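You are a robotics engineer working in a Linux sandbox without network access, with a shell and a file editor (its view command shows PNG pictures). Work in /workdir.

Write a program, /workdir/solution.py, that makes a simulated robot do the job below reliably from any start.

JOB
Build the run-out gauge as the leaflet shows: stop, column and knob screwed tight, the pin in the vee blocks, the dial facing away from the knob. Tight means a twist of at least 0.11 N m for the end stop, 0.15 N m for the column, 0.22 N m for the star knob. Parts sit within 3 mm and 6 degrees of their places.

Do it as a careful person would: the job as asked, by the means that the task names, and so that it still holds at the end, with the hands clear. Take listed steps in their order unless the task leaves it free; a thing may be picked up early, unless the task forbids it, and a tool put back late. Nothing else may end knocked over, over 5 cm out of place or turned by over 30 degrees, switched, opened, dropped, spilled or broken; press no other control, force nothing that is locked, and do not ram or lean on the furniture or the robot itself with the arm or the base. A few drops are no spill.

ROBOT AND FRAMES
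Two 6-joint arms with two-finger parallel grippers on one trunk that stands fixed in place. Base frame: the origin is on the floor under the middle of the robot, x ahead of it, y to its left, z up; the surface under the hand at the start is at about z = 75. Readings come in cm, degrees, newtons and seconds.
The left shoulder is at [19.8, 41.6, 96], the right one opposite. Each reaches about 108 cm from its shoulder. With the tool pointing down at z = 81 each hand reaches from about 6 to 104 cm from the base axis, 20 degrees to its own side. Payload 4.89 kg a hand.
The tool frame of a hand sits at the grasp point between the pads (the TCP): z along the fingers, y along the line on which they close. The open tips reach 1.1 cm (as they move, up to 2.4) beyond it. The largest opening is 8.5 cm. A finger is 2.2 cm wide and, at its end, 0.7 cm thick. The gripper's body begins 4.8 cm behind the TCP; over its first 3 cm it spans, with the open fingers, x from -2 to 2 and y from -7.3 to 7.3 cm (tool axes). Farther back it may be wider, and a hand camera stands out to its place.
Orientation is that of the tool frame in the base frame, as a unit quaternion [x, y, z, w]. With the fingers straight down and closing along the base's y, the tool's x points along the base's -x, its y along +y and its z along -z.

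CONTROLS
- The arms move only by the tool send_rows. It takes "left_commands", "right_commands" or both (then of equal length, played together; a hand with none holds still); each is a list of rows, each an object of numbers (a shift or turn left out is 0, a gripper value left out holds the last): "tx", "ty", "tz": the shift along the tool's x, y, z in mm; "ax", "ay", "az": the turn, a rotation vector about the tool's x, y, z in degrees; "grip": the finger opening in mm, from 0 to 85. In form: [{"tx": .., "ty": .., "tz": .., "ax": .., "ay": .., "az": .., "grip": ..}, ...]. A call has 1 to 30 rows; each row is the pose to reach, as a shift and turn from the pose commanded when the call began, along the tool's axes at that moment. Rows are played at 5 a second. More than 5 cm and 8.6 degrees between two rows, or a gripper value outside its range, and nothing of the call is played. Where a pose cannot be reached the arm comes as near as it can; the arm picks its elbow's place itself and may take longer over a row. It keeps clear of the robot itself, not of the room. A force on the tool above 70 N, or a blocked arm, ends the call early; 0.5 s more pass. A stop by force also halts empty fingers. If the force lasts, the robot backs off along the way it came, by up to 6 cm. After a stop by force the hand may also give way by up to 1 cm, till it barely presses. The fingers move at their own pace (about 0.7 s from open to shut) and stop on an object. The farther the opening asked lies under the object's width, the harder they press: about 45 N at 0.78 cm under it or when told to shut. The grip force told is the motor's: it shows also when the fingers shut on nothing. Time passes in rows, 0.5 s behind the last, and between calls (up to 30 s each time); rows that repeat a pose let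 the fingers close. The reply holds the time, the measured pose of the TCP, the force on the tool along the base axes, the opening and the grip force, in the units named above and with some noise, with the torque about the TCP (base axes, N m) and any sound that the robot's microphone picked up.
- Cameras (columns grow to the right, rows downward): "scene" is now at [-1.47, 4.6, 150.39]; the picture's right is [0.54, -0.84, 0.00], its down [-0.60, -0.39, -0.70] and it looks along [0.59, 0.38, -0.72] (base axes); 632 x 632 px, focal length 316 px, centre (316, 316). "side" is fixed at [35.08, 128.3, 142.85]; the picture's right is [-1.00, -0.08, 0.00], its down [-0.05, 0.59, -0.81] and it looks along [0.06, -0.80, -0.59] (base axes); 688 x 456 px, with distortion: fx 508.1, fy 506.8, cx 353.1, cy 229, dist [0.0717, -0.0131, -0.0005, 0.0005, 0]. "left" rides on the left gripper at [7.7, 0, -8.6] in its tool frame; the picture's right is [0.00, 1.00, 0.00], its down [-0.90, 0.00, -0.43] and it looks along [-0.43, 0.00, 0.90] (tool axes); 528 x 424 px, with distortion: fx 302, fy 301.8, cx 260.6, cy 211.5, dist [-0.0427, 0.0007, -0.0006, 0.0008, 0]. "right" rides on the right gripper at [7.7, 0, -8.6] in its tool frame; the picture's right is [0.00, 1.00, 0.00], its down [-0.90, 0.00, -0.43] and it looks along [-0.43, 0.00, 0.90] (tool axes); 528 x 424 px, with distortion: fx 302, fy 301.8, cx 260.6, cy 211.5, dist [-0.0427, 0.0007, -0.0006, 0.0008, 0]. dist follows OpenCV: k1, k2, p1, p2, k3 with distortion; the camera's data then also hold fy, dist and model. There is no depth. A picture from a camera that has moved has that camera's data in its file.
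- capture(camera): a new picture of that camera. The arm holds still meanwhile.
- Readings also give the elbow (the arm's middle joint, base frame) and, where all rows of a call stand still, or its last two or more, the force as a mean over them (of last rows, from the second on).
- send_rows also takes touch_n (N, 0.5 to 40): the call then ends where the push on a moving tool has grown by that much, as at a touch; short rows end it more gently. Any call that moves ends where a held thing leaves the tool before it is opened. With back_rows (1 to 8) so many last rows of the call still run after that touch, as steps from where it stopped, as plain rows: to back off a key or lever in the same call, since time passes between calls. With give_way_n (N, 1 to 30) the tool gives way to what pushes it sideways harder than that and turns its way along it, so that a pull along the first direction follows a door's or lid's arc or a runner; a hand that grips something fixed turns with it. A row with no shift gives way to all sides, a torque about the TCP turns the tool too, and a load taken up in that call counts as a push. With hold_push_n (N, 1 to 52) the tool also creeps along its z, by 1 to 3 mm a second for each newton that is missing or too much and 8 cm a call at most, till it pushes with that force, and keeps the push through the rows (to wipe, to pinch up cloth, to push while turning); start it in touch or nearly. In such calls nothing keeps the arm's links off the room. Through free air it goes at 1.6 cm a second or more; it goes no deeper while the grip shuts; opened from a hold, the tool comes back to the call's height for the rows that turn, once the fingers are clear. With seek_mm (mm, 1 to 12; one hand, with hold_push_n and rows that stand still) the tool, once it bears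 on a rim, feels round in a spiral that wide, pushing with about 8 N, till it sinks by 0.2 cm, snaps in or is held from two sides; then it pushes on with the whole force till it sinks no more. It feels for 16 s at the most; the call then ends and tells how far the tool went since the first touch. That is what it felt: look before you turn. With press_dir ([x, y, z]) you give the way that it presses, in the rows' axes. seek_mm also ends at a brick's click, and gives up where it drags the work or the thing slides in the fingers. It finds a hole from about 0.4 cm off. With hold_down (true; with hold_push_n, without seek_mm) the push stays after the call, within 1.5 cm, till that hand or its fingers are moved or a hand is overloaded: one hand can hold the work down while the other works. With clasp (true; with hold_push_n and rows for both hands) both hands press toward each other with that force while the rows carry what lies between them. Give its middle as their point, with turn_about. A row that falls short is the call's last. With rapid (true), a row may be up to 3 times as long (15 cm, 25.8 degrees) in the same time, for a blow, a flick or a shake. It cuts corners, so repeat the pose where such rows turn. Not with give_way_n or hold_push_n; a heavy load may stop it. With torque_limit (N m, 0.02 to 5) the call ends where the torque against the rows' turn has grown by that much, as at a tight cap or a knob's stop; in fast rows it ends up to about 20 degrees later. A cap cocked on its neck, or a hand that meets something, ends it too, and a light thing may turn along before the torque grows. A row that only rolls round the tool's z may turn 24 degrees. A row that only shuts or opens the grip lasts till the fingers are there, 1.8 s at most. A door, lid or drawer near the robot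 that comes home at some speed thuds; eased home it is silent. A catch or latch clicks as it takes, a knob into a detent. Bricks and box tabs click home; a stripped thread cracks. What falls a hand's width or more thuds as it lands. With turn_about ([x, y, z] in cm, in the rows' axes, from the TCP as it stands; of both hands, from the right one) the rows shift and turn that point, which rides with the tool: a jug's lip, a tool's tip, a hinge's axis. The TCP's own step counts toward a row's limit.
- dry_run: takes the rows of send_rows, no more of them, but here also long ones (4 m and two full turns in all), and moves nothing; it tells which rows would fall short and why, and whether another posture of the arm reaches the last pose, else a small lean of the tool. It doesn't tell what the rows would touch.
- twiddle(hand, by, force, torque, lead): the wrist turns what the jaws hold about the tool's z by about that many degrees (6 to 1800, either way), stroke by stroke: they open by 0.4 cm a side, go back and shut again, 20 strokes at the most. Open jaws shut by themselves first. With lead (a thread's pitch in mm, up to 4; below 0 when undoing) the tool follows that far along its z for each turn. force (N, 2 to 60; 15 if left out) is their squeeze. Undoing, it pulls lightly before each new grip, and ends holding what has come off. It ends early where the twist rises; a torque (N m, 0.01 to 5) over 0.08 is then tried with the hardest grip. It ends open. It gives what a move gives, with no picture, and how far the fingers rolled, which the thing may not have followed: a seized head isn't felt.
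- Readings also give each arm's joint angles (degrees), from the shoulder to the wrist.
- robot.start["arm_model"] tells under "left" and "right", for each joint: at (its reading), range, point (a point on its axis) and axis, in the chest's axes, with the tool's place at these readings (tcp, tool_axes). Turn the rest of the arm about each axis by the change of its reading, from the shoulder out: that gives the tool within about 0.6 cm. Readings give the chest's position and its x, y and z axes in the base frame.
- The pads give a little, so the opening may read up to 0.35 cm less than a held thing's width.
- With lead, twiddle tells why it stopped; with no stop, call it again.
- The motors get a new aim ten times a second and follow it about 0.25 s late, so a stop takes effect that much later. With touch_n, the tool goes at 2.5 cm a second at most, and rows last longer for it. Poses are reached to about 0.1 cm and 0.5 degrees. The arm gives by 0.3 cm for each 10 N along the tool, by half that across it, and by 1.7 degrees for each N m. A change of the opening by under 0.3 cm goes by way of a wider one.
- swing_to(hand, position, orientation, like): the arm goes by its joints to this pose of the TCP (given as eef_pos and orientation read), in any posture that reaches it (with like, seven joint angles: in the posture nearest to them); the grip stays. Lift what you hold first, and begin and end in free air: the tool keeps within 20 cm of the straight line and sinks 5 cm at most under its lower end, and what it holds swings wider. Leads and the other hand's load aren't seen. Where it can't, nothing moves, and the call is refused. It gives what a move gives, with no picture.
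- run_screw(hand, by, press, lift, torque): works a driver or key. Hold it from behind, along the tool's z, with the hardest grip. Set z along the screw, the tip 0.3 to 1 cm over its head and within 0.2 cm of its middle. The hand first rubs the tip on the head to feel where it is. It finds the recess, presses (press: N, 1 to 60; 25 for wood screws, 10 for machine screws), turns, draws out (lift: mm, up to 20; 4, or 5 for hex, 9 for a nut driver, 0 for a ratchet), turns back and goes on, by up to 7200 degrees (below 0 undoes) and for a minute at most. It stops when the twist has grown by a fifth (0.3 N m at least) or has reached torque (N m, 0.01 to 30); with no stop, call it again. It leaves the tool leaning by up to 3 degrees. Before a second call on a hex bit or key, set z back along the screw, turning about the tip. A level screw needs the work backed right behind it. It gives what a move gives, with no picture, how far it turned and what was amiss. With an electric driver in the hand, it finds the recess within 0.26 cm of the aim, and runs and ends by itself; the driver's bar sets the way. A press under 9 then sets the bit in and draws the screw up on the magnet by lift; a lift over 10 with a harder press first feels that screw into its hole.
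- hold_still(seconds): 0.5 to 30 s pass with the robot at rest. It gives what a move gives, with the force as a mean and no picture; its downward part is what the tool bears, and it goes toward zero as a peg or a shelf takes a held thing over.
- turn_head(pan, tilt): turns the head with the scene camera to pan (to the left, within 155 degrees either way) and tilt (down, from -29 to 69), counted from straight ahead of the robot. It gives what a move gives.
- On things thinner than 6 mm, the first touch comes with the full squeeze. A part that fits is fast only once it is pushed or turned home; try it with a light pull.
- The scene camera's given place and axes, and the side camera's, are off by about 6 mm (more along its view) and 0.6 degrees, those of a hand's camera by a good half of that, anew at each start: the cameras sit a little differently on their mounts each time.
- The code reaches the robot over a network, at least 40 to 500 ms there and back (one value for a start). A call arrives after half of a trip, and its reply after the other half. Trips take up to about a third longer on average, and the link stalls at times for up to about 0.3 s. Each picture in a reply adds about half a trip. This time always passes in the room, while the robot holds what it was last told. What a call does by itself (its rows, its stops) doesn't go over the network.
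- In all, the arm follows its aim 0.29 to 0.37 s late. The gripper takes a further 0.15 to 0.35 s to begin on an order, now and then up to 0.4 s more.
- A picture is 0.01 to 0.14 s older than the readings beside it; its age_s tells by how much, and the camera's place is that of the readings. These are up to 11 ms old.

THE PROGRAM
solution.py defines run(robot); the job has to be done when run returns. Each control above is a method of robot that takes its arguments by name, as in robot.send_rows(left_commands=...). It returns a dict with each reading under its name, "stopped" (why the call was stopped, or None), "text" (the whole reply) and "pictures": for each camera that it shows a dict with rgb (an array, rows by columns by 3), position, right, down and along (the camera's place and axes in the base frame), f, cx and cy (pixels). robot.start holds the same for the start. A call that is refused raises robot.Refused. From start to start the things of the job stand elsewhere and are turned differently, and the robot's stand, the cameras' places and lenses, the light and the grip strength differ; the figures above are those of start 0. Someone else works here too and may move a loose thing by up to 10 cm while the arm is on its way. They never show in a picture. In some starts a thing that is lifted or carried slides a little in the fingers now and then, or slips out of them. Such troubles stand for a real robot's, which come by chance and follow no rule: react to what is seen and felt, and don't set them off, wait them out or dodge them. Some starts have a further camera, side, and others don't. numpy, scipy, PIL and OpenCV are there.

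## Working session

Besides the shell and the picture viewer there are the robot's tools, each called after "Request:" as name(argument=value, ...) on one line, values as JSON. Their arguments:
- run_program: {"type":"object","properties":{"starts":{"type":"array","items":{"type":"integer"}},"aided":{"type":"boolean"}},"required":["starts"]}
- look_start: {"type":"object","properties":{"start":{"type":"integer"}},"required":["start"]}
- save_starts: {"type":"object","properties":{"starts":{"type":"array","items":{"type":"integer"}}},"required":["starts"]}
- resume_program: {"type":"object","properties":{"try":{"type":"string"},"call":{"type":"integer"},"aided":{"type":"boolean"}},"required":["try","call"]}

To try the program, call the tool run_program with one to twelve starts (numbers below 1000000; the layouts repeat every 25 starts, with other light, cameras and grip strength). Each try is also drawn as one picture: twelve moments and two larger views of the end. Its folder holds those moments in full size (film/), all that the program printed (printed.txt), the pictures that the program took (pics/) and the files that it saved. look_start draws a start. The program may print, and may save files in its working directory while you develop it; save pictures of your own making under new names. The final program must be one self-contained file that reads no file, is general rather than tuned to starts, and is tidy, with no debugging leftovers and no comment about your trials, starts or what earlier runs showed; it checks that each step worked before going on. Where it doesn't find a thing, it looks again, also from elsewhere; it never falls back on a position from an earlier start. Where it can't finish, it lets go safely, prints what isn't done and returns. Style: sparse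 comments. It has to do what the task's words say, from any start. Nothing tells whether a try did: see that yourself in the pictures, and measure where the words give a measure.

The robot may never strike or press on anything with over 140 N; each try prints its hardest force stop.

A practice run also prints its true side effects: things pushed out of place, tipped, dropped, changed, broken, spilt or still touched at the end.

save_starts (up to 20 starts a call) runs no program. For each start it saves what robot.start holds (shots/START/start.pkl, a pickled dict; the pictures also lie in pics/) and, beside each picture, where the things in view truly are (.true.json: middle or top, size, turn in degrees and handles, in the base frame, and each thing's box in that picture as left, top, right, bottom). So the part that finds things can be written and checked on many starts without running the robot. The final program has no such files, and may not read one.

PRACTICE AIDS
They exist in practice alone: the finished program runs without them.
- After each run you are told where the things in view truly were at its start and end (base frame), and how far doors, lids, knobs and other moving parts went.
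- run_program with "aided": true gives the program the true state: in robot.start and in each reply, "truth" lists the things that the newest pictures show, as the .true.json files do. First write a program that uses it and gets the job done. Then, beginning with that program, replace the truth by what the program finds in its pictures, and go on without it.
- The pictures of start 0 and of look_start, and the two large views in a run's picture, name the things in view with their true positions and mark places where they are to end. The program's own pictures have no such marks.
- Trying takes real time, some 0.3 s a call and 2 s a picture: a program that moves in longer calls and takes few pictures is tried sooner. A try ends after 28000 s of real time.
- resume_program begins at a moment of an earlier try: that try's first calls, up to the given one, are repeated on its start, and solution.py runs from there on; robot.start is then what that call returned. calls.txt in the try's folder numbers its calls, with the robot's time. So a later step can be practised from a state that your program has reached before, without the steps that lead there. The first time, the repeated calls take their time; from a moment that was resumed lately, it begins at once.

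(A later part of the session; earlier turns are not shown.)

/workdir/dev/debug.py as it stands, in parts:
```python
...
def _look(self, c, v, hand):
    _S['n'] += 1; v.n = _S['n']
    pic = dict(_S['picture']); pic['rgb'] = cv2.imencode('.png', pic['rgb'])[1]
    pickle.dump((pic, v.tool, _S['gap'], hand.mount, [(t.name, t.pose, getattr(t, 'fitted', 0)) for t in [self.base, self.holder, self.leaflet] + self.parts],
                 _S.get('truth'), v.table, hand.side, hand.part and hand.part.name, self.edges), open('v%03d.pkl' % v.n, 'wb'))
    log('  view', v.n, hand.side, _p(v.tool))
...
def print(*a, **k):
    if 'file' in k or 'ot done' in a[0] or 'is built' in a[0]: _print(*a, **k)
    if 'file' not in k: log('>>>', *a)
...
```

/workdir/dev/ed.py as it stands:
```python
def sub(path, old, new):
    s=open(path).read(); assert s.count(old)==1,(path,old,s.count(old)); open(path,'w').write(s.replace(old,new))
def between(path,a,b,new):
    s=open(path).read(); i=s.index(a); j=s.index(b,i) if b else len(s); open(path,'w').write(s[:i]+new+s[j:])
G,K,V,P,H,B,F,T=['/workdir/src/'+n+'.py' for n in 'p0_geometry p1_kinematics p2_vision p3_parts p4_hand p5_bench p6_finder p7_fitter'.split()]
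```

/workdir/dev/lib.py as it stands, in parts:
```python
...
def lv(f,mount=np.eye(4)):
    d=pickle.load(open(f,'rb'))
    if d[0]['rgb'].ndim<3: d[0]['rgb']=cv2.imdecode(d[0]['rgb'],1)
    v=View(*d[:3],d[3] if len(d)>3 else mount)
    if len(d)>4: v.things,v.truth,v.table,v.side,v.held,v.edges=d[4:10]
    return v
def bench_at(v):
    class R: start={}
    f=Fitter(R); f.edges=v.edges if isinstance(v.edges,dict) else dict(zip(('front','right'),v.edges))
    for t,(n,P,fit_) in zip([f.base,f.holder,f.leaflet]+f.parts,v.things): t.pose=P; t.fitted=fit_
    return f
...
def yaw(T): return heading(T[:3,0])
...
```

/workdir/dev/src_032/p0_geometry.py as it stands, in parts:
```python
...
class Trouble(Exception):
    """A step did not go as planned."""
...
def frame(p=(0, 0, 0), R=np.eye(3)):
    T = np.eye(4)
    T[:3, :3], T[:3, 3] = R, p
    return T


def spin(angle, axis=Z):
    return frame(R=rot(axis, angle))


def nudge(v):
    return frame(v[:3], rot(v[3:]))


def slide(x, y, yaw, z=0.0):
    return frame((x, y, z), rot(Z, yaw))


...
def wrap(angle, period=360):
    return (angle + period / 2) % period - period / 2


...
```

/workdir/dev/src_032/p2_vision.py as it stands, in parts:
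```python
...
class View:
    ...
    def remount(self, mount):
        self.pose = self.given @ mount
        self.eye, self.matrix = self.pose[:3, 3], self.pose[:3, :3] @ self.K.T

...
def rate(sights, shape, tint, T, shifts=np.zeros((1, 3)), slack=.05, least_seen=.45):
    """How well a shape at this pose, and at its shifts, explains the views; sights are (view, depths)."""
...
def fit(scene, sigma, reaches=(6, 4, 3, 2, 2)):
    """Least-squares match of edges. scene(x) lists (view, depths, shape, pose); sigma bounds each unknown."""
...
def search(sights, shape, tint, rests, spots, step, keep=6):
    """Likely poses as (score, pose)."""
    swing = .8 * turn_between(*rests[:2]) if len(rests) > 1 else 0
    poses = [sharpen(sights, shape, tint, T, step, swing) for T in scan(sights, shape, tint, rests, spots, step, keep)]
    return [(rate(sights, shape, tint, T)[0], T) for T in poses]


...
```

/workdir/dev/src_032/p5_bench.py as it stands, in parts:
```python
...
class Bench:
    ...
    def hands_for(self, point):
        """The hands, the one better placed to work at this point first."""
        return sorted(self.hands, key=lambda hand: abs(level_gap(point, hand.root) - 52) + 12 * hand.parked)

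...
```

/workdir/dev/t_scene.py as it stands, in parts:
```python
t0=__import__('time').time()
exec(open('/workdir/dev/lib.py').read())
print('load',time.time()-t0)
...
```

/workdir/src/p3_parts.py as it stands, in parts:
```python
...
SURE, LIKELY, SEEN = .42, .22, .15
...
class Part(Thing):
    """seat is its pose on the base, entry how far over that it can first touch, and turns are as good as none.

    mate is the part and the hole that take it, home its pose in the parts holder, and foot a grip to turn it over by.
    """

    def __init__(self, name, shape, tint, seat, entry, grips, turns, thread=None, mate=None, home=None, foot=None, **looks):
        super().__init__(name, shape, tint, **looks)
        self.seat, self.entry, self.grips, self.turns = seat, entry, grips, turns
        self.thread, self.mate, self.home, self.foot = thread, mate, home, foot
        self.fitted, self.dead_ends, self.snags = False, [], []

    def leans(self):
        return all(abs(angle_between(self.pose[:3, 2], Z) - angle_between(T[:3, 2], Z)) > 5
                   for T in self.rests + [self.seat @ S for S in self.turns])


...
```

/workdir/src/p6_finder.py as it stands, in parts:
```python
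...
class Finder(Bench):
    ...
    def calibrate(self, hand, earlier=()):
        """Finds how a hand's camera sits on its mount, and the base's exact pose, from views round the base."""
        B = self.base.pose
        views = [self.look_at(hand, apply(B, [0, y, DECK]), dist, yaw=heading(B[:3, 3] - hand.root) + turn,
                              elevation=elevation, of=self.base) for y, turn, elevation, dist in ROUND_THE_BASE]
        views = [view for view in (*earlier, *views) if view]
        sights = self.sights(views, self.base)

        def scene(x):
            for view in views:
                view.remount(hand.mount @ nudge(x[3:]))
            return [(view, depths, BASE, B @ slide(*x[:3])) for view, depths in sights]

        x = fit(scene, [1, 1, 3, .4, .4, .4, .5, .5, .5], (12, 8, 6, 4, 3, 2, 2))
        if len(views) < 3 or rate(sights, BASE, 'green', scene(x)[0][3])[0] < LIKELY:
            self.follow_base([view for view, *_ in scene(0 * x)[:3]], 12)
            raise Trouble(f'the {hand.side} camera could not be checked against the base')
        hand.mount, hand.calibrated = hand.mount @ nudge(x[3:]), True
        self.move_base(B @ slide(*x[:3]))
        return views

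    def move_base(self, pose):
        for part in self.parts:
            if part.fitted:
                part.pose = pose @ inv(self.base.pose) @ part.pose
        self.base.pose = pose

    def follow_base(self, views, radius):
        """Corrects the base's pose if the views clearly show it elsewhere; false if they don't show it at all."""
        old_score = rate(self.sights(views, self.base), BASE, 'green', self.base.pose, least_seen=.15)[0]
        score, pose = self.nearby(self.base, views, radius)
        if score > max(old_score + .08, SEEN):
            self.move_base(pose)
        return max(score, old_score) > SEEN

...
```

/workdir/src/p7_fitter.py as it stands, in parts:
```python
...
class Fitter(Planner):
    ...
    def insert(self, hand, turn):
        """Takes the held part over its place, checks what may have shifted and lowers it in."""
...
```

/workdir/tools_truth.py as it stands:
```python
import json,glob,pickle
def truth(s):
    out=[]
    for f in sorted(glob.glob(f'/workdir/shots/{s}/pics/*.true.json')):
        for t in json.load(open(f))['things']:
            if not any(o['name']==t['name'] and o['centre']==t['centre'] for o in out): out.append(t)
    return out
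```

```bash
cd /workdir && python3 - <<'E'
import sys; sys.path.insert(0,'dev')
from ed import *
sub(V,"""        self.pose = self.given @ mount
""","""        self.mount, self.pose = mount, self.given @ mount
""")
between(F,"""        sights = self.sights(views, self.base)

        def scene(x):""","""    def move_base""",'''        score, pose, correction = self.align(self.base, B, views)
        if len(views) < 3 or score < LIKELY:
            self.follow_base(views[:3], 12)
            raise Trouble(f'the {hand.side} camera could not be checked against the base')
        hand.mount, hand.calibrated = hand.mount @ correction, True
        for view in views:
            view.remount(hand.mount)
        self.move_base(pose)
        return views

    def align(self, thing, pose, views):
        """The score and pose of a large thing, fitted together with a correction of the camera's mount, and that correction."""
        sights, mounts = self.sights(views, thing), [view.mount for view in views]

        def scene(x):
            for view, mount in zip(views, mounts):
                view.remount(mount @ nudge(x[3:]))
            return [(view, depths, thing.shape, pose @ slide(*x[:3])) for view, depths in sights]

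        x = fit(scene, [1, 1, 3, .4, .4, .4, .5, .5, .5], (12, 8, 6, 4, 3, 2, 2))
        scene(x)
        score = rate(sights, thing.shape, thing.tint, pose @ slide(*x[:3]))[0]
        scene(0 * x)
        return score, pose @ slide(*x[:3]), nudge(x[3:])

''')
sub(B,"+ 12 * hand.parked)","+ 12 * hand.parked - 25 * hand.calibrated)")
E
cat > /tmp/i.py <<'E'
exec(open('/workdir/dev/lib.py').read())
import re
k=int(sys.argv[1])
for fn in sorted(glob.glob('/workdir/runs/02[0-8]*/log.txt'))[k::2]:
    L=open(fn).read(); d=fn[:-7]
    for name in ('base','parts holder'):
        m=re.search(r'FOUND %s \(([-\d.]+) ([-\d.]+) [-\d.]+ y([-\d.]+)'%name,L)
        if not m: continue
        tx,ty,ta=map(float,m.groups())
        for m in list(re.finditer(r'sweep %s \[(\d+), (\d+)\] \[(.*)\]'%name,L[:L.index('FOUND')]))[:3]:
            try: views=[lv(d+'v%03d.pkl'%int(a)) for a in m.groups()[:2]]
            except Exception: continue
            f=bench_at(views[0]); t=f.base if name=='base' else f.holder; out=[]
            for s,x,y,z,a in re.findall(r"'([\d.]+) \(([-\d.]+) ([-\d.]+) ([-\d.]+) y([-\d.]+)",m[3]):
                sc,P,C=f.align(t,frame((float(x),float(y),75))@spin(float(a)),views)
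                ok=np.hypot(P[0,3]-tx,P[1,3]-ty)<1 and abs(wrap((yaw(P)-ta)*(1 if name=='base' else 2)))<8
                out.append((sc,float(s),ok))
            print(name[-4:],d.split('/')[-2],views[0].side[0],'raw' if (views[0].mount==np.eye(4)).all() else 'cal',' '.join('%.2f>%.2f%s'%(s,sc,'T' if ok else 'f') for sc,s,ok in out),flush=True)
E
(timeout 200 python3 /tmp/i.py 0 > /tmp/i0.txt) & timeout 200 python3 /tmp/i.py 1 > /tmp/i1.txt; wait; cat /tmp/i0.txt /tmp/i1.txt | sort | awk '{$2="";print}' | paste - - | cut -c1-130
```

```text
base  l raw 0.15>0.47T 0.13>0.27f 0.07>0.21f	base  l raw 0.16>0.27f 0.13>0.59T 0.12>0.22f
base  l raw 0.25>0.49T 0.16>0.32f 0.11>0.19f	base  l raw 0.27>0.53T 0.13>0.24f 0.12>0.12f
base  l raw 0.11>0.09f 0.10>0.07f 0.08>0.09f	base  l raw 0.16>0.50T 0.06>0.06f 0.06>0.07f
base  l raw 0.17>0.45T 0.08>0.11f 0.07>0.10f	base  l raw 0.49>0.58T 0.03>0.03f
base  l raw 0.24>0.46T 0.09>0.12f	base  l raw 0.39>0.58T 0.31>0.34f 0.12>0.12f
base  r raw 0.14>0.61T 0.08>0.17f	base  r raw 0.19>0.62T 0.08>0.07f 0.06>0.18f
base  r raw 0.28>0.70T 0.09>0.17f 0.05>0.22f	base  l raw 0.37>0.41T 0.11>0.10f 0.06>0.05f
base  r raw 0.51>0.59T 0.32>0.38f 0.11>0.11f	base  l raw 0.25>0.56T 0.15>0.24f 0.12>0.21f
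base  r raw 0.18>0.34f 0.16>0.50T 0.09>0.16f	base  r raw 0.37>0.60T 0.13>0.23f 0.10>0.16f
base  l raw 0.34>0.59T 0.14>0.20f 0.05>0.05f	base  l raw 0.35>0.52T 0.20>0.30f 0.16>0.19f
base  l raw 0.30>0.55T 0.20>0.31f 0.07>0.18f	base  l raw 0.12>0.10f 0.07>0.09f 0.07>0.09f
base  l raw 0.21>0.55T 0.10>0.14f 0.08>0.14f	base  l raw 0.25>0.52T 0.10>0.21f 0.06>0.07f
base  l raw 0.37>0.45T 0.10>0.11f 0.03>0.04f	base  l raw 0.24>0.57T 0.08>0.20f 0.06>0.10f
base  l raw 0.19>0.59T 0.10>0.18f 0.10>0.30f	base  l raw 0.28>0.62T 0.15>0.30f 0.13>0.19f
base  r raw 0.23>0.61T 0.09>0.21f 0.07>0.26f	base  l raw 0.27>0.55T 0.22>0.30f 0.09>0.19f
base  l raw 0.39>0.57T 0.29>0.30f 0.06>0.06f	base  l raw 0.50>0.52T 0.27>0.30f 0.15>0.19f
base  l raw 0.31>0.55T 0.08>0.19f	base  l raw 0.26>0.50T 0.24>0.32f 0.05>0.18f
base  r raw 0.26>0.51T 0.11>0.19f 0.11>0.14f	base  r raw 0.34>0.52T 0.23>0.35f 0.14>0.14f
base  r raw 0.30>0.54T 0.20>0.36f 0.06>0.13f	base  r raw 0.23>0.55T 0.14>0.33f 0.12>0.12f
base  r raw 0.29>0.53T 0.09>0.19f 0.06>0.21f	base  l raw 0.45>0.47T 0.11>0.13f 0.09>0.09f
base  l raw 0.31>0.53T 0.22>0.29f 0.10>0.16f	base  l raw 0.42>0.49T 0.26>0.29f 0.18>0.21f
base  r raw 0.16>0.64T 0.14>0.38f 0.12>0.10f	base  r raw 0.23>0.50T 0.20>0.30f 0.07>0.12f
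base  l raw 0.30>0.46T 0.08>0.17f 0.07>0.12f	base  l raw 0.23>0.47T 0.10>0.20f 0.09>0.12f
base  l raw 0.35>0.48T 0.12>0.19f 0.04>0.02f	lder  l cal 0.09>0.11f 0.07>0.10f 0.06>0.18f
lder  l cal 0.13>0.12f 0.09>0.11f 0.08>0.20f	lder  l cal 0.43>0.53T 0.33>0.44T 0.15>0.22f
lder  l cal 0.41>0.34T 0.30>0.28T 0.12>0.14f	lder  r raw 0.28>0.54T 0.11>0.23f 0.09>0.35T
lder  l cal 0.44>0.59T 0.30>0.44T 0.12>0.20f	lder  r raw 0.18>0.54T 0.13>0.22f 0.12>0.42T
lder  r raw 0.34>0.54T 0.32>0.44T 0.07>0.14f	lder  r raw 0.16>0.42T 0.14>0.24f 0.10>0.53T
lder  r raw 0.24>0.54T 0.15>0.41T 0.07>0.10f	lder  r cal 0.51>0.49T 0.35>0.39T 0.18>0.21f
lder  l cal 0.39>0.50T 0.26>0.41T 0.19>0.19f	lder  r cal 0.16>0.17f 0.10>0.15f 0.09>0.14f
lder  r cal 0.51>0.55T 0.37>0.43T 0.21>0.26f	lder  l cal 0.50>0.51T 0.35>0.45T 0.15>0.16f
lder  r cal 0.36>0.48T 0.24>0.32T 0.16>0.22f	lder  l cal 0.15>0.16f 0.15>0.16f 0.14>0.19f
lder  l cal 0.54>0.47T 0.39>0.38T 0.18>0.20f	lder  l cal 0.31>0.52T 0.22>0.44T 0.19>0.20f
lder  l cal 0.16>0.15f 0.14>0.16f 0.10>0.16f	lder  l cal 0.36>0.55T 0.24>0.44T 0.18>0.17f
lder  r raw 0.15>0.41T 0.09>0.54T 0.09>0.24f	lder  r raw 0.22>0.41T 0.20>0.60T 0.08>0.14f
lder  l cal 0.41>0.52T 0.32>0.41T 0.22>0.19f	lder  l cal 0.32>0.49T 0.20>0.41T 0.01>0.02f
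lder  l cal 0.49>0.51T 0.36>0.42T 0.17>0.21f	lder  r cal 0.39>0.54T 0.26>0.45T 0.17>0.25f
lder  l cal 0.15>0.19f 0.13>0.15f 0.13>0.19f	lder  l cal 0.48>0.50T 0.39>0.42T 0.14>0.15f
lder  r raw 0.19>0.47T 0.14>0.19f 0.12>0.39T	lder  r raw 0.30>0.53T 0.26>0.38T 0.17>0.21f
lder  l cal 0.34>0.51T 0.26>0.42T	lder  l cal 0.32>0.50T 0.20>0.42T 0.19>0.21f
lder  l cal 0.09>0.13f 0.08>0.14f 0.08>0.13f	lder  l cal 0.11>0.12f 0.11>0.09f 0.09>0.10f
lder  r raw 0.21>0.36T 0.15>0.25T 0.10>0.15f	lder  r cal 0.41>0.50T 0.33>0.43T 0.12>0.17f
lder  r cal 0.42>0.50T 0.27>0.41T 0.17>0.22f	lder  r cal 0.55>0.50T 0.43>0.40T 0.14>0.25f
lder  r cal 0.51>0.51T 0.39>0.35T 0.20>0.20f	lder  r cal 0.36>0.52T 0.22>0.39T 0.15>0.23f
lder  r raw 0.16>0.50T 0.13>0.14f 0.12>0.11f	lder  r raw 0.19>0.51T 0.17>0.20f 0.09>0.44T
lder  r raw 0.27>0.59T 0.21>0.40T 0.10>0.25f	lder  r raw 0.23>0.51T 0.13>0.40T 0.10>0.12f
lder  l cal 0.09>0.11f 0.07>0.11f 0.05>0.07f	lder  l cal 0.37>0.52T 0.26>0.45T 0.16>0.17f
lder  r cal 0.17>0.14f 0.15>0.17f 0.07>0.15f	lder  r cal 0.33>0.51T 0.22>0.34T 0.13>0.21f
lder  l cal 0.28>0.40T 0.23>0.35T 0.11>0.09f	lder  r raw 0.19>0.35T 0.18>0.23f 0.18>0.52T
lder  r raw 0.29>0.57T 0.26>0.42T 0.17>0.24f	lder  l cal 0.49>0.58T 0.36>0.42T 0.09>0.13f
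```

```bash
cd /workdir; ls; wc -l src/*.py; cat src/p6*.py
```

```text
build.py
dev
pics
plot_layouts.py
runs
shots
solution.py
src
start0
tools_truth.py
   190 src/p0_geometry.py
   196 src/p1_kinematics.py
   395 src/p2_vision.py
   168 src/p3_parts.py
    94 src/p4_hand.py
   135 src/p5_bench.py
   379 src/p6_finder.py
   582 src/p7_fitter.py
  2139 total


# ---------------------------------------------------------------- finding things

SURVEY = (-30, -39), (0, -41), (28, -39), (28, -16), (0, -20), (-32, -16)
ROUND_THE_BASE = ((0, 0, 65, 38), (-4, 0, 65, 20), (3, -80, 65, 20), (-4, -150, 65, 20), (0, -50, 45, 20),
                  (-2, 0, 80, 20), (0, 50, 45, 20), (3, 90, 65, 20), (-4, 140, 65, 20), (0, 90, 65, 32))


def best_of(found):
    return max(found, key=lambda f: f[0], default=(0, None))


class Finder(Bench):
    def __init__(self, robot):
        super().__init__(robot)
        self.patch = None

    def survey(self):
        """Finds the leaflet, the base, the holder and as many parts as a first round of views shows."""
        for hand in self.hands:
            hand.line(raised(hand.pose, PARKED[2, 3] - hand.pose[2, 3]), 4)
            self.drive(hand, self.way(hand, drawn_in(hand.side, hand.pose)) or [[hand.pose] * 2])
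            self.park(hand)
        self.find_leaflet()
        L = self.leaflet.pose
        hand = self.hands_for(apply(L, [0, -30, 0]))[0]
        views = [self.look_at(hand, apply(L, [x, y, 0]), 38, yaw=heading(L[:3, 1]) - x / 2 * (y > -30), lean=8)
                 for x, y in SURVEY]
        views = [view for view in views if view]
        self.recognise(self.leaflet, views, 8)
        self.find_edges(views)
        if not self.hunt(self.base, views):
            raise Trouble('the base was not found')
        all_views = self.calibrate(hand, views)
        self.recognise(self.leaflet, views, 2)
        if not self.find_holder(all_views):
            raise Trouble('the parts holder was not found')
        self.find_parts(all_views)
        for part in self.parts:
            if part.pose is None:
                self.hunt(part, views)
        self.patch = Delaunay([thing.pose[:2, 3] for thing in self.known()])

    def find_leaflet(self):
        pan, tilt = self.rig.now['head pan, tilt']
        for turn in (0, 25, -25, 50, -50):
            if turn:
                self.rig.call('turn_head', pan=pan + turn, tilt=tilt)
            views = [View(self.rig.picture('scene'))]
            sights, rest = self.sights(views), self.leaflet.rests[0]
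            spots = promising(sights, LEAFLET, 'print', rest, disc((62, 15), 70, 1.2))
            poses = [T for _, T in search(sights, LEAFLET, 'print', self.leaflet.headings(rest), spots, 1.2)]
            poses += [refine(sights, LEAFLET, T, (6, 4, 3, 2), (3, 3, 10, 1.5)) for T in poses]
            score, pose = best_of((rate(sights, LEAFLET, 'print', T)[0], T) for T in poses)
            if score > LIKELY:
                self.leaflet.pose = raised(pose, TABLE - pose[2, 3])
                return self.find_edges(views)
        raise Trouble('the leaflet was not found')

    def find_edges(self, views):
        """The table's front and right edges as (normal, offset); one that doesn't show is taken to be far out."""
        L, sights = self.leaflet.pose, self.sights(views)
        for name, middle, outward in (('front', (0, -38, 0), -L[:3, 1]), ('right', (24, -17, 0), L[:3, 0])):
            unseen = self.edges.get(name, (outward, apply(L, middle) @ outward + 24))
            self.edges[name] = table_edge(sights, apply(L, middle), outward, np.arange(0, 36, .3)) or unseen

    def calibrate(self, hand, earlier=()):
        """Finds how a hand's camera sits on its mount, and the base's exact pose, from views round the base."""
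        B = self.base.pose
        views = [self.look_at(hand, apply(B, [0, y, DECK]), dist, yaw=heading(B[:3, 3] - hand.root) + turn,
                              elevation=elevation, of=self.base) for y, turn, elevation, dist in ROUND_THE_BASE]
        views = [view for view in (*earlier, *views) if view]
        score, pose, correction = self.align(self.base, B, views)
        if len(views) < 3 or score < LIKELY:
            self.follow_base(views[:3], 12)
            raise Trouble(f'the {hand.side} camera could not be checked against the base')
        hand.mount, hand.calibrated = hand.mount @ correction, True
        for view in views:
            view.remount(hand.mount)
        self.move_base(pose)
        return views

    def align(self, thing, pose, views):
        """The score and pose of a large thing, fitted together with a correction of the camera's mount, and that correction."""
        sights, mounts = self.sights(views, thing), [view.mount for view in views]

        def scene(x):
            for view, mount in zip(views, mounts):
                view.remount(mount @ nudge(x[3:]))
            return [(view, depths, thing.shape, pose @ slide(*x[:3])) for view, depths in sights]

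        x = fit(scene, [1, 1, 3, .4, .4, .4, .5, .5, .5], (12, 8, 6, 4, 3, 2, 2))
        scene(x)
        score = rate(sights, thing.shape, thing.tint, pose @ slide(*x[:3]))[0]
        scene(0 * x)
        return score, pose @ slide(*x[:3]), nudge(x[3:])

    def move_base(self, pose):
        for part in self.parts:
            if part.fitted:
                part.pose = pose @ inv(self.base.pose) @ part.pose
        self.base.pose = pose

    def follow_base(self, views, radius):
        """Corrects the base's pose if the views clearly show it elsewhere; false if they don't show it at all."""
        old_score = rate(self.sights(views, self.base), BASE, 'green', self.base.pose, least_seen=.15)[0]
        score, pose = self.nearby(self.base, views, radius)
        if score > max(old_score + .08, SEEN):
            self.move_base(pose)
        return max(score, old_score) > SEEN

    def follow_arm(self, views):
        """Till it is clamped, the arm can swivel on the column and tip under what falls on it."""
        arm, spacer = self.part('gauge arm'), self.part('thin spacer')
        if arm.fitted and not self.part('star knob').fitted:
            seat, sights = self.seat_of(arm), self.sights(views, arm)
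            pivot = apply(self.seat_of(spacer), Z)

            def moved(x):
                return about(pivot, spin(x[0]) @ spin(x[1], seat[:3, 0])) @ seat

            fits = [fit(lambda x: [(*sight, ARM, moved(x + [0, tip])) for sight in sights], [2, 2]) + [0, tip] for tip in (0, 3, 6)]
            arm.pose = max(map(moved, fits), key=lambda T: rate(sights, ARM, arm.tint, T)[0])

    def find_holder(self, views=()):
        """The rod stands in the holder and the washer lies on its rib, which tells its ends apart."""
        views = self.hunt(self.holder, views)
        if not views:
            return False
        parts = [part for part in self.loose() if part.home is not None]

        def evidence(H):
            self.holder.pose = H
            sights = self.sights(views)
            poses = [sharpen(sights, part.shape, part.tint, H @ part.home, .4, 0) for part in parts]
            return np.array([rate(sights, part.shape, part.tint, T)[0] for part, T in zip(parts, poses)])

        ends = self.holder.pose, refine(self.sights(views, self.holder), HOLDER, self.holder.pose @ spin(180))
        for part, score in zip(parts, evidence(max(ends, key=lambda H: evidence(H).sum()))):
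            if score > SEEN or (part.pose is None and part.last_seen is None):
                part.pose, part.last_seen = self.holder.pose @ part.home, None
        return True

    def find_parts(self, views):
        """Each spot goes to the kind of part that explains it best."""
        spots, sights, found = self.table_spots(.5), self.sights(views), []
        spots = spots[(spots[:, 2] == TABLE) & ~self.by_leaflet(spots)]
        for part in {part.name: part for part in self.parts if part.pose is None}.values():
            near = promising(sights, part.shape, part.tint, part.rests[0], spots)
            found += [(*f, part.name) for f in search(sights, part.shape, part.tint, part.headings(part.rests[0]), near, .5)]
        for score, pose, name in sorted(found, key=lambda f: -f[0] * (.55 if f[2] == 'setting pin' else 1)):
            part = next((part for part in self.parts if part.name == name and part.pose is None), None)
            if part and score > SEEN and not self.clashes(part, pose):
                if score > LIKELY:
                    part.pose = pose
                else:
                    self.inspect(part, apply(pose, part.shape.centre), part.rests[:1])

    def by_leaflet(self, points, half_width=22):
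        return (abs(apply(inv(self.leaflet.pose), points)[..., :2]) < [half_width, 10.5]).all(-1)

    def clashes(self, thing, pose, *without):
        """The things that would be in the way of one at this pose."""
        def overlap(other):
            T = inv(raised(pose, .3)) @ other.pose
            return -min(thing.shape.gap_to(apply(T, other.shape.cloud)), other.shape.gap_to(apply(inv(T), thing.shape.cloud)))

        return [other for other in self.known(thing, *without) if overlap(other) > .2]

    def table_spots(self, step, margin=1.5, sought=None):
        """Grid points on the table and on what stands there. Only a part that has gone astray can be on the base or the arm."""
        spots = apply(self.leaflet.pose, np.mgrid[-58:60:step, -60:14:step, 0:1].reshape(3, -1).T)
        spots = spots[~self.by_leaflet(spots, 13.5)]
        for normal, offset in self.edges.values():
            spots = spots[spots @ normal < offset - margin]
        for thing, size, height in ((self.leaflet, (21, 9.5), .3), (self.base, (7.5, 8.5), DECK), (self.holder, (8.5, 2.8), 4.6)):
            if thing.pose is not None and thing is not sought:
                spots[(abs(apply(inv(thing.pose), spots)[:, :2]) < size).all(1), 2] += height
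        arm = self.part('gauge arm')
        if sought in self.parts and sought.last_seen is None:
            return spots[abs(spots[:, 2] - TABLE - DECK) > .1]
        if sought in self.parts and sought is not arm and arm.pose is not None:
            return np.r_[spots, apply(arm.pose, np.mgrid[-1.4:1.5:step, -6.9:7:step, 1.2:1.3].reshape(3, -1).T)]
        return spots

    def sweep(self, thing, views, spots, step, rests):
        """Likely poses, as (score, pose), for a thing that rests on one of the spots."""
        sights, found = self.sights(views, thing), []
        for rest in rests:
            near = promising(sights, thing.shape, thing.tint, rest, spots)
            found += search(sights, thing.shape, thing.tint, thing.headings(rest), near, step, keep=4)
        if thing in self.parts and thing.last_seen is not None and best_of(self.credible(thing, found))[0] < SURE:
            found += self.leaning(thing, sights, found)
        return self.credible(thing, found)

    def credible(self, thing, found):
        return [(score * self.credit(thing, T), T) for score, T in found if not self.clashes(thing, T, *self.loose())]

    def leaning(self, part, sights, found):
        """Poses in which a fallen part leans on something, worked out from the best poses that have it lie flat."""
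        cloud = self.cloud(part)

        def room(T):
            return part.shape.gap_to(apply(inv(T), cloud))

        seeds = [T for score, T in sorted(found, key=lambda f: -f[0]) if score > .1 and room(T) < 1.5][:4]
        return [(.8 * score, T) for seed in seeds for support in {TABLE, round(part.shape.lowest(seed), 1)}
                for score, T in propped(sights, part.shape, part.tint, seed, support) if room(T) < .6]

    def credit(self, thing, pose):
        """A find counts for less among the edges of the leaflet or the base's rim, and where nothing came of it before."""
        centre = apply(pose, thing.shape.centre)
        doubts = self.by_leaflet(centre) + sum(level_gap(centre, spot) < 1.5 for spot in thing.empty_spots)
        if thing.tint == 'steel' and centre[2] > TABLE + DECK:
            doubts += 2 * (-1.2 < max(abs(apply(inv(self.base.pose), centre)[:2]) - [7.5, 8.5]) < .5)
        return .75 ** doubts

    def nearby(self, thing, views, radius, rest=None):
        """The best score and pose, in any heading, close to where a thing is thought to be."""
        step, rests = max(.25, radius / 12), thing.headings(raised(thing.pose, -TABLE) if rest is None else rest)
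        rests = [T for T in rests if turn_between(T, thing.pose) < thing.sway]
        spots, sights = disc(apply(thing.pose, thing.shape.centre), radius, step), self.sights(views, thing)
        barred = {t for t in self.known() if t is self.base or t.name == thing.name} - set(self.clashes(thing, thing.pose))
        pose = refine(sights, thing.shape, thing.pose)
        found = [(rate(sights, thing.shape, thing.tint, pose)[0], pose)] + search(sights, thing.shape, thing.tint, rests, spots, step, 4)
        pose = best_of((score * (1 + exposure(sights, thing.shape, T)), T) for score, T in found
                       if barred.isdisjoint(self.clashes(thing, T)))[1]
        return (0 if pose is None else rate(sights, thing.shape, thing.tint, pose, least_seen=.15)[0]), pose

    def recognise(self, thing, views, radius=1.2, least=None):
        """Corrects a thing's pose; false if it is not there."""
        score, pose = self.nearby(thing, views, radius)
        if thing in self.parts and score < (SURE if thing.pose[2, 2] > .9 or thing.shape is PIN else 1):
            support = thing.shape.lowest(thing.pose) - TABLE
            rests = [raised(rest, support - thing.shape.lowest(rest)) for rest in thing.rests]
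            other = best_of(self.nearby(thing, views, radius + thing.shape.radius * (score < SURE), rest) for rest in rests)
            score, pose = other if other[0] > max(score + .08, 1.5 * LIKELY) else (score, pose)
        if score < (least or thing.least):
            return False
        thing.pose = self.endways(thing, pose, views, thing.pose[:3, 2])
        return True

    def confirm(self, part, views, least=SEEN):
        """The exact pose of a part that is thought to be on its seat, or None if it is not there."""
        sights, centre = self.sights(views, part), apply(part.pose, part.shape.centre)
        poses = [about(centre, spin(a)) @ part.pose for a in (range(-30, 31, 6) if part.period in (60, 360) else [0])]
        pose = max(poses, key=lambda T: rate(sights, part.shape, part.tint, T, slack=.15)[0])
        poses = [refine(sights, part.shape, pose, sigma=(.1, .1, 5))]
        if part.mate:
            poses += [sharpen(sights, part.shape, part.tint, T, .5, 12) for T in (part.pose, pose)]
        score, pose = best_of((rate(sights, part.shape, part.tint, T, least_seen=.15)[0], T) for T in poses)
        if score < (LIKELY if part.shape is DIAL else least):
            return None
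        return self.endways(part, pose, views, pose[:3, 2]) if part.shape is DIAL else pose

    def endways(self, thing, pose, views, direction):
        """The pose of a lying cylinder or a vee block, pointing this way unless its notch shows at the other end."""
        if thing.shape is VEE:
            reverse = pose @ about(VEE.centre, spin(180, Y))
            return reverse if sum(view.contrast(VEE, reverse, pose) for view in views) > 2 else pose
        if thing.notch is None or abs(pose[2, 2]) > .5 or (thing.shape is DIAL and pose[2, 1] < .9):
            return pose
        reverse = about(apply(pose, thing.shape.centre), spin(180)) @ pose
        kept, other = sorted((pose, reverse), key=lambda T: -T[:3, 2] @ direction)
        radius = thing.shape.corners[:, 0].max()
        marks = np.array([[view.roughness(T, radius, thing.notch.height) for T in (kept, other)] for view in views])
        here, there = marks[np.isfinite(marks).all(1)].sum(0)
        return other if there > 1.5 * here + thing.notch.faint else kept

    def hunt(self, thing, views=()):
        """Looks for a thing in these views and in new ones. Returns the closer views that confirmed it, if any."""
        rests = thing.rests[:1] if thing.last_seen is None else thing.rests
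        origin = apply(self.leaflet.pose, [0, -22, 0]) if thing.last_seen is None else thing.last_seen
        if thing.last_seen is not None and (closer := self.inspect(thing, origin, rests)):
            return closer
        step = 1 if thing.shape.radius > 8 else .5
        spots = self.table_spots(step, sought=thing)
        for view in chain(views, self.roam(origin, views)):
            for _ in range(3):
                score, pose = best_of(self.sweep(thing, [view], spots, step, rests))
                if score < SEEN:
                    break
                centre = apply(pose, thing.shape.centre)
                if not self.outdone(thing, pose, score, [view]) and (closer := self.inspect(thing, centre, rests)):
                    return closer
                spots = spots[level_gap(spots, centre) > 3]
        return None

    def recover(self, part):
        """Looks for a part that is not where it was thought to be."""
        if part.home is not None and (part.last_seen is None or level_gap(part.last_seen, self.holder.pose[:3, 3]) < 10):
            self.holder.last_seen = self.holder.pose[:3, 3]
            if self.find_holder() and part.last_seen is None:
                return True
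        if self.hunt(part):
            return True
        doubted, part.empty_spots = part.empty_spots, []
        return bool(doubted and self.hunt(part))

    def inspect(self, thing, point, rests):
        """Looks at a point from two sides; if the thing is thereabouts, notes its pose and returns the views."""
        large = thing.shape.radius > 8
        step = 1 if large else .35
        spots = self.table_spots(step, sought=thing)
        point = spots[level_gap(spots, point).argmin()] + Z
        if self.near_seat(thing, point):
            point[2] = (point[2] + apply(self.seat_of(thing), thing.shape.centre)[2]) / 2
        views = [self.look_anyhow(point, 30 if large else 22, turn, lean=3, of=thing) for turn in (40, -40)]
        views = [view for view in views if view]
        if not large and level_gap(point, self.base.pose[:3, 3]) < 11:
            self.follow_base(views, 4)
            self.follow_arm(views)
            spots = self.table_spots(step, sought=thing)
        found = self.sweep(thing, views, spots[level_gap(spots, point) < 11.5], step, rests)
        if self.near_seat(thing, point):
            found.append(self.over_seat(thing, views))
        for score, pose in sorted(found, key=lambda f: -f[0]):
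            if score < max(LIKELY, .8 * thing.least):
                break
            if not self.outdone(thing, pose, score, views):
                for part in self.rivals(thing, pose):
                    part.pose, part.last_seen = None, part.pose[:3, 3]
                thing.pose, thing.last_seen = self.endways(thing, pose, views, pose[:3, 2]), None
                return views
        return None

    def rivals(self, thing, pose):
        return [part for part in self.clashes(thing, pose) if part in self.loose() and thing.shape.radius < 8]

    def outdone(self, thing, pose, score, views):
        """Whether a part that is known to lie there explains the views better."""
        return any(part.name == thing.name or self.nearby(part, views, 1)[0] > score for part in self.rivals(thing, pose))

    def near_seat(self, thing, point):
        return thing in self.parts and thing.last_seen is not None and level_gap(point, self.seat_of(thing)[:3, 3]) < 4

    def over_seat(self, part, views):
        """The best score and pose for a part that is in its place or caught above it."""
        sights, found = self.sights(views, part), []
        aside = disc((0, 0), .55 if part.mate else 0, .17) * [1, 1, 0]
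        lifts = (np.outer(np.arange(0, part.entry + .1, .1), Z)[:, None] + aside).reshape(-1, 3)
        for T in [self.seat_of(part) @ S for S in part.turns[:24 if part.period else 1]]:
            scores = rate(sights, part.shape, part.tint, T, lifts, .12)
            found.append((scores.max(), shifted(T, lifts[scores.argmax()])))
        pose = refine(sights, part.shape, best_of(found)[1], sigma=(.1, .1, 5))
        return .8 * rate(sights, part.shape, part.tint, pose)[0], pose

    def roam(self, origin, views):
        """New views, outward from a point: of what has not been shown yet, from changing sides, and then of all again."""
        spots = self.table_spots(2, 3)
        spots = spots[cKDTree(self.cloud()).query(spots + 1.5 * Z)[0] > 1.1]
        unseen = ~np.any([np.zeros(len(spots), bool)] + [self.covers(view, spots) for view in views], axis=0)
        for turn in (0, 70, -70, 35):
            left = unseen | (turn == 35)
            for _ in range(14):
                if not left.any():
                    break
                crowd = cKDTree(spots[left]).query_ball_point(spots[left], 8, return_length=True)
                target = spots[left][(level_gap(spots[left], origin) - crowd / 3).argmin()]
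                left &= level_gap(spots, target) > 7
                view = self.look_anyhow(target, 30, turn, lean=6)
                if view:
                    hidden = ~self.covers(view, spots)
                    left, unseen = left & hidden, unseen & hidden
                    yield view

    def covers(self, view, spots):
        """Which spots a view shows large enough, with room round them."""
        depths = view.depths(self.known())
        shown = [view.shows(spots + Z + 1.3 * way, depths) for way in (X, Y, -X, -Y)]
        return (np.sum(shown, axis=0) > 2) & (norm(spots - view.eye, axis=1) < 50)

    def look_anyhow(self, target, dist, turn, **wishes):
        for hand in self.hands_for(target):
            view = self.look_at(hand, target, dist, yaw=heading(target - hand.root) + turn, **wishes)
            if view:
                return view
        return None
```

```bash
cd /workdir; cat src/p5*.py; cat /tmp/g.py; echo ------; cat dev/lib.py; cat dev/ed.py; ls runs | tail -20
```

```text
# ---------------------------------------------------------------- moving about the table and looking at it

WALL = np.mgrid[-70:150:4, 0:1, 0:70:4].reshape(3, -1).T
WORK_AREA = np.mgrid[-46:32:1.5, -48:0:1.5, 0:1].reshape(3, -1).T
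TABLE_DEPTH, HEADROOM = 80.0, 10.3


class Bench:
    def __init__(self, robot):
        self.rig = Rig(robot)
        self.hands = [Hand(self.rig, side) for side in SIDES]
        self.base = Thing('base', BASE, 'green', sway=45)
        self.holder = Thing('parts holder', HOLDER, 'wood')
        self.leaflet = Thing('leaflet', LEAFLET, 'print', least=.05, sway=8)
        self.parts = kit()
        self.edges = {}

    def part(self, name):
        return next(part for part in self.parts if part.name == name)

    def known(self, *without):
        things = [self.base, self.holder, self.leaflet] + self.parts
        return [t for t in things if t.pose is not None and t not in without]

    def loose(self):
        held = [hand.part for hand in self.hands]
        return [part for part in self.parts if not part.fitted and part not in held]

    def cloud(self, *without):
        return np.vstack([self.wall()] + [apply(t.pose, t.shape.cloud) for t in self.known(*without)])

    def wall(self):
        """Points on the wall that the table stands against."""
        if not self.edges:
            return np.zeros((0, 3))
        (normal, offset), middle = self.edges['front'], self.leaflet.pose[:3, 3]
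        return apply(frame(middle + (offset - TABLE_DEPTH - middle @ normal) * normal, rot(Z, heading(normal) + 90)), WALL)

    def seat_of(self, part):
        """The part's place, following the hole that takes it."""
        seat = self.base.pose @ part.seat
        if part.mate and part.mate[0].fitted:
            mate, hole = part.mate
            seat = shifted(seat, (apply(mate.pose, hole) - apply(self.base.pose @ mate.seat, hole)) * [1, 1, 0])
        return seat

    def hands_for(self, point):
        """The hands, the one better placed to work at this point first."""
        return sorted(self.hands, key=lambda hand: abs(level_gap(point, hand.root) - 52) + 12 * hand.parked - 25 * hand.calibrated)

    def way(self, hand, goal, opening=None):
        cloud, gap = self.cloud(hand.part), max(hand.gap, opening or 0)
        load = (hand.part.shape, hand.grasp) if hand.part else None
        return route(hand.side, hand.pose, goal, lambda T: clearance(hand.side, T, gap, cloud, load))

    def drive(self, hand, way, opening=None):
        step, turn = (2.4, 6) if hand.part else (4.5, 8)
        stopped = hand.follow([T for stretch in way for T in paced(stretch, step, turn) + [stretch[-1]]], opening)
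        if stopped:
            raise Trouble(stopped)
        if distance(hand.pose, way[-1][-1]) > 1.5 or turn_between(hand.pose, way[-1][-1]) > 8:
            hand.unreached.append(way[-1][-1])
            raise FellShort('the arm fell short')

    def travel(self, hand, goal, opening=None):
        """Takes a hand to a pose, with the other one parked; false where no way leads there."""
        way = self.way(hand, goal, opening)
        if way is None:
            return False
        for other in self.hands:
            if other is not hand:
                self.park(other)
        self.drive(hand, way, opening)
        return True

    def go(self, hand, goal, opening=None):
        if not self.travel(hand, goal, opening):
            raise Trouble(f'no way is clear for the {hand.side} arm')

    def park(self, hand):
        if not hand.parked:
            self.drive(hand, self.way_home(hand))
            hand.parked = True

    def way_home(self, hand):
        """The way to the parking place. A hand that is hemmed in first edges out toward more room."""
        for _ in range(8):
            way = self.way(hand, MIRROR[hand.side] @ PARKED @ MIRROR[hand.side])
            if way:
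                return way
            cloud, start = self.cloud(hand.part), hand.pose
            steps = [start[:3, :3] @ -Z, Z, *circle(1, 0, n=8), *circle(.7, .7, n=8)]
            rooms = np.array([[clearance(hand.side, shifted(start, k * step), hand.gap, cloud) for k in (1, 2, 3)] for step in steps])
            hand.line(shifted(start, 3 * steps[(2 * rooms.min(1) + rooms[:, -1]).argmax()]), .5, touch_n=8)
        raise Trouble(f'the {hand.side} arm is hemmed in')

    def park_both(self):
        for hand in self.hands:
            self.park(hand)

    def viewpoints(self, hand, target, dist, yaw=None, elevation=65, lean=0, of=None):
        """Tool poses that show the target, the nearest to the wished-for one first."""
        yaw = heading(target - hand.root) if yaw is None else yaw
        cloud, load = self.cloud(hand.part), hand.part and (hand.part.shape, hand.grasp)
        patch = target + np.r_[[.3 * Z], circle(2, .5, n=6)]
        screens = [(t.shape, inv(t.pose)) for t in self.known(hand.part, of) if t.shape.radius > 8]
        options = []
        for turn, dip, farther in product(range(-180, 180, 15), range(25, 90, 10), (1, 1.25, 1.6)):
            R = pointing_down(yaw + turn, 90 - LENS_PITCH - dip + lean)
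            eye = target - pointing_down(yaw + turn, 90 - dip)[:, 2] * dist * farther
            T = frame(eye - R @ LENS, R)
            if in_range(joints(hand.side, T)) and gripper(hand.gap if hand.part else OPEN).lowest(T) > TABLE + HEADROOM:
                hidden = np.any([shape.hides(apply(to, patch), apply(to, eye)) for shape, to in screens] or [[False]], axis=0)
                if not hidden[0]:
                    options.append((abs(turn) / 30 + abs(dip - elevation) / 12 + 4 * farther + 10 * hidden.mean(), T))
        for _, T in sorted(options, key=lambda o: o[0]):
            if not hand.failed_near(T) and clearance(hand.side, T, OPEN, cloud, load) > 2.2:
                yield T

    def look_at(self, hand, target, dist, **wishes):
        for _, T in zip(range(6), self.viewpoints(hand, target, dist, **wishes)):
            with suppress(FellShort):
                if self.travel(hand, T, None if hand.part else OPEN):
                    return self.look(hand)
        return None

    def look(self, hand):
        view = hand.look()
        view.balance(apply(self.leaflet.pose, WORK_AREA), self.known())
        return view

    def sights(self, views, *without):
        return [(view, view.depths(self.known(*without, *self.loose()))) for view in views]
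exec(open('/workdir/dev/lib.py').read())
R='032_start105'
N=sorted(numbers(R)+numbers(R,'right')); N=[n for n in N if n]; print(numbers(R,'right')[:14])
class Rb: start={}
f=Fitter(Rb); f.rig.now={'head pan, tilt':(0,0)}
pic=json.load(open(f'/workdir/runs/{R}/pics/010_scene.json')); pic['rgb']=cv2.imread(f'/workdir/runs/{R}/pics/010_scene.png')[...,::-1].copy()
f.rig.picture=lambda c:pic
f.find_leaflet()
RN=set(numbers(R,'right'))
def V(n):
    v=raw(R,n,8.5,f.hands[n in RN].mount); v.balance(apply(f.leaflet.pose,WORK_AREA),f.known()); return v
Q=list(N)
f.look_at=lambda *a,**k: V(Q.pop(0))
def pp(T): return None if T is None else '(%.2f %.2f %.2f y%.0f t%.0f)'%(*T[:3,3],yaw(T),angle_between(T[:3,2],Z))
hand=f.hands[0]
views=[f.look_at() for _ in SURVEY]
f.recognise(f.leaflet,views,8); f.find_edges(views); print(f.edges, pp(f.leaflet.pose))
print(bool(f.hunt(f.base,views)), pp(f.base.pose))
av=f.calibrate(hand,views); f.recognise(f.leaflet,views,2); print(Q[:3])
pickle.dump((hand.mount,f.edges,[t.pose for t in [f.base,f.holder,f.leaflet]+f.parts]),open('/tmp/s105.pkl','wb'))
old=f.sweep
def sw(thing,views,*a):
    r=old(thing,views,*a); print([v.n for v in views],['%.2f %s'%(s,pp(T)) for s,T in sorted(r,key=lambda x:-x[0])[:3]]); return r
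f.sweep=sw
print(f.find_holder(av), pp(f.holder.pose))
T=frame((61.45,-24.55,75))@spin(-59)
for n in (21,25,86,89,93,97,100,104,108,111):
    S=f.sights([V(n)],f.holder); P=refine(S,HOLDER,T)
    print(n,pp(P),'%.2f'%rate(S,HOLDER,'wood',P)[0], '%.2f'%rate(S,HOLDER,'steel',P)[0], S[0][0].table)
------
import glob,pickle,time,sys,json
sys.path[:0]=['/workdir','/workdir/dev']
for _p in sorted(glob.glob('/workdir/src/p*.py')): exec(compile(open(_p).read(),_p,'exec'))
from tools_truth import truth
from vw import sheet
np.set_printoptions(suppress=True,precision=2,linewidth=160)
def lv(f,mount=np.eye(4)):
    d=pickle.load(open(f,'rb'))
    if d[0]['rgb'].ndim<3: d[0]['rgb']=cv2.imdecode(d[0]['rgb'],1)
    v=View(*d[:3],d[3] if len(d)>3 else mount)
    if len(d)>4: v.things,v.truth,v.table,v.side,v.held,v.edges=d[4:10]
    return v
def bench_at(v):
    class R: start={}
    f=Fitter(R); f.edges=v.edges if isinstance(v.edges,dict) else dict(zip(('front','right'),v.edges))
    for t,(n,P,fit_) in zip([f.base,f.holder,f.leaflet]+f.parts,v.things): t.pose=P; t.fitted=fit_
    return f
def overlay(v,items,scale=2,crop=None,flip=True):
    im=cv2.resize(v.rgb.astype(np.uint8),None,fx=scale,fy=scale,interpolation=cv2.INTER_CUBIC); D=v.depths([]); A=[]
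    for shape,T in items:
        i,uv,n=v.outline(shape,T,D); A.append(uv)
        for p in (uv+.5)*scale-.5: cv2.circle(im,(int(round(p[0])),int(round(p[1]))),1 if scale>3 else 0,(255,0,255),-1)
    if crop and len(np.vstack(A)):
        A=np.vstack(A); lo=np.maximum((A.min(0)-crop)*scale,0).astype(int); hi=((A.max(0)+crop)*scale).astype(int); im=im[lo[1]:hi[1],lo[0]:hi[0]]
    return np.ascontiguousarray(im[::-1,::-1]) if flip and v.tool is not None else im
def tpose(t):
    T=raised(slide(*t['centre'][:2],t['yaw']),t['foot_top_z'][0])
    if t['name']=='dial indicator': T=T@frame([0,1.65,0])
    if t['name']=='setting pin': T=T@frame([0,0,.6],rot(X,90))
    return T
def yaw(T): return heading(T[:3,0])
def raw(run_,n,gap=8.5,mount=np.eye(4)):
    f=glob.glob(f'/workdir/runs/*{run_}/pics/{n:03d}_*.png')[0]
    p=json.load(open(f[:-4]+'.json')); p['rgb']=cv2.imread(f)[...,::-1].copy()
    if 'scene' in f: return View(p)
    C=frame(p['position'],np.c_[p['right'],p['down'],p['along']])
    Rc=np.array([[0,1,0],[-np.cos(np.radians(LENS_PITCH)),0,-np.sin(np.radians(LENS_PITCH))],[-np.sin(np.radians(LENS_PITCH)),0,np.cos(np.radians(LENS_PITCH))]]).T
    v=View(p,C@inv(frame(LENS,Rc)),gap,mount); v.n=n
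    return v
def numbers(run_,side='left'):
    return sorted(int(f.split('/')[-1].split('_')[0]) for f in glob.glob(f'/workdir/runs/*{run_}/pics/*_{side}.png'))
def sub(path, old, new):
    s=open(path).read(); assert s.count(old)==1,(path,old,s.count(old)); open(path,'w').write(s.replace(old,new))
def between(path,a,b,new):
    s=open(path).read(); i=s.index(a); j=s.index(b,i) if b else len(s); open(path,'w').write(s[:i]+new+s[j:])
G,K,V,P,H,B,F,T=['/workdir/src/'+n+'.py' for n in 'p0_geometry p1_kinematics p2_vision p3_parts p4_hand p5_bench p6_finder p7_fitter'.split()]
028_start86
028_start87
028_start89
028_start90
029_start112
029_start124
030_start112
031_start112
032_start100
032_start103
032_start105
032_start107
032_start109
032_start113
032_start116
032_start118
032_start119
032_start121
032_start122
032_start123
```

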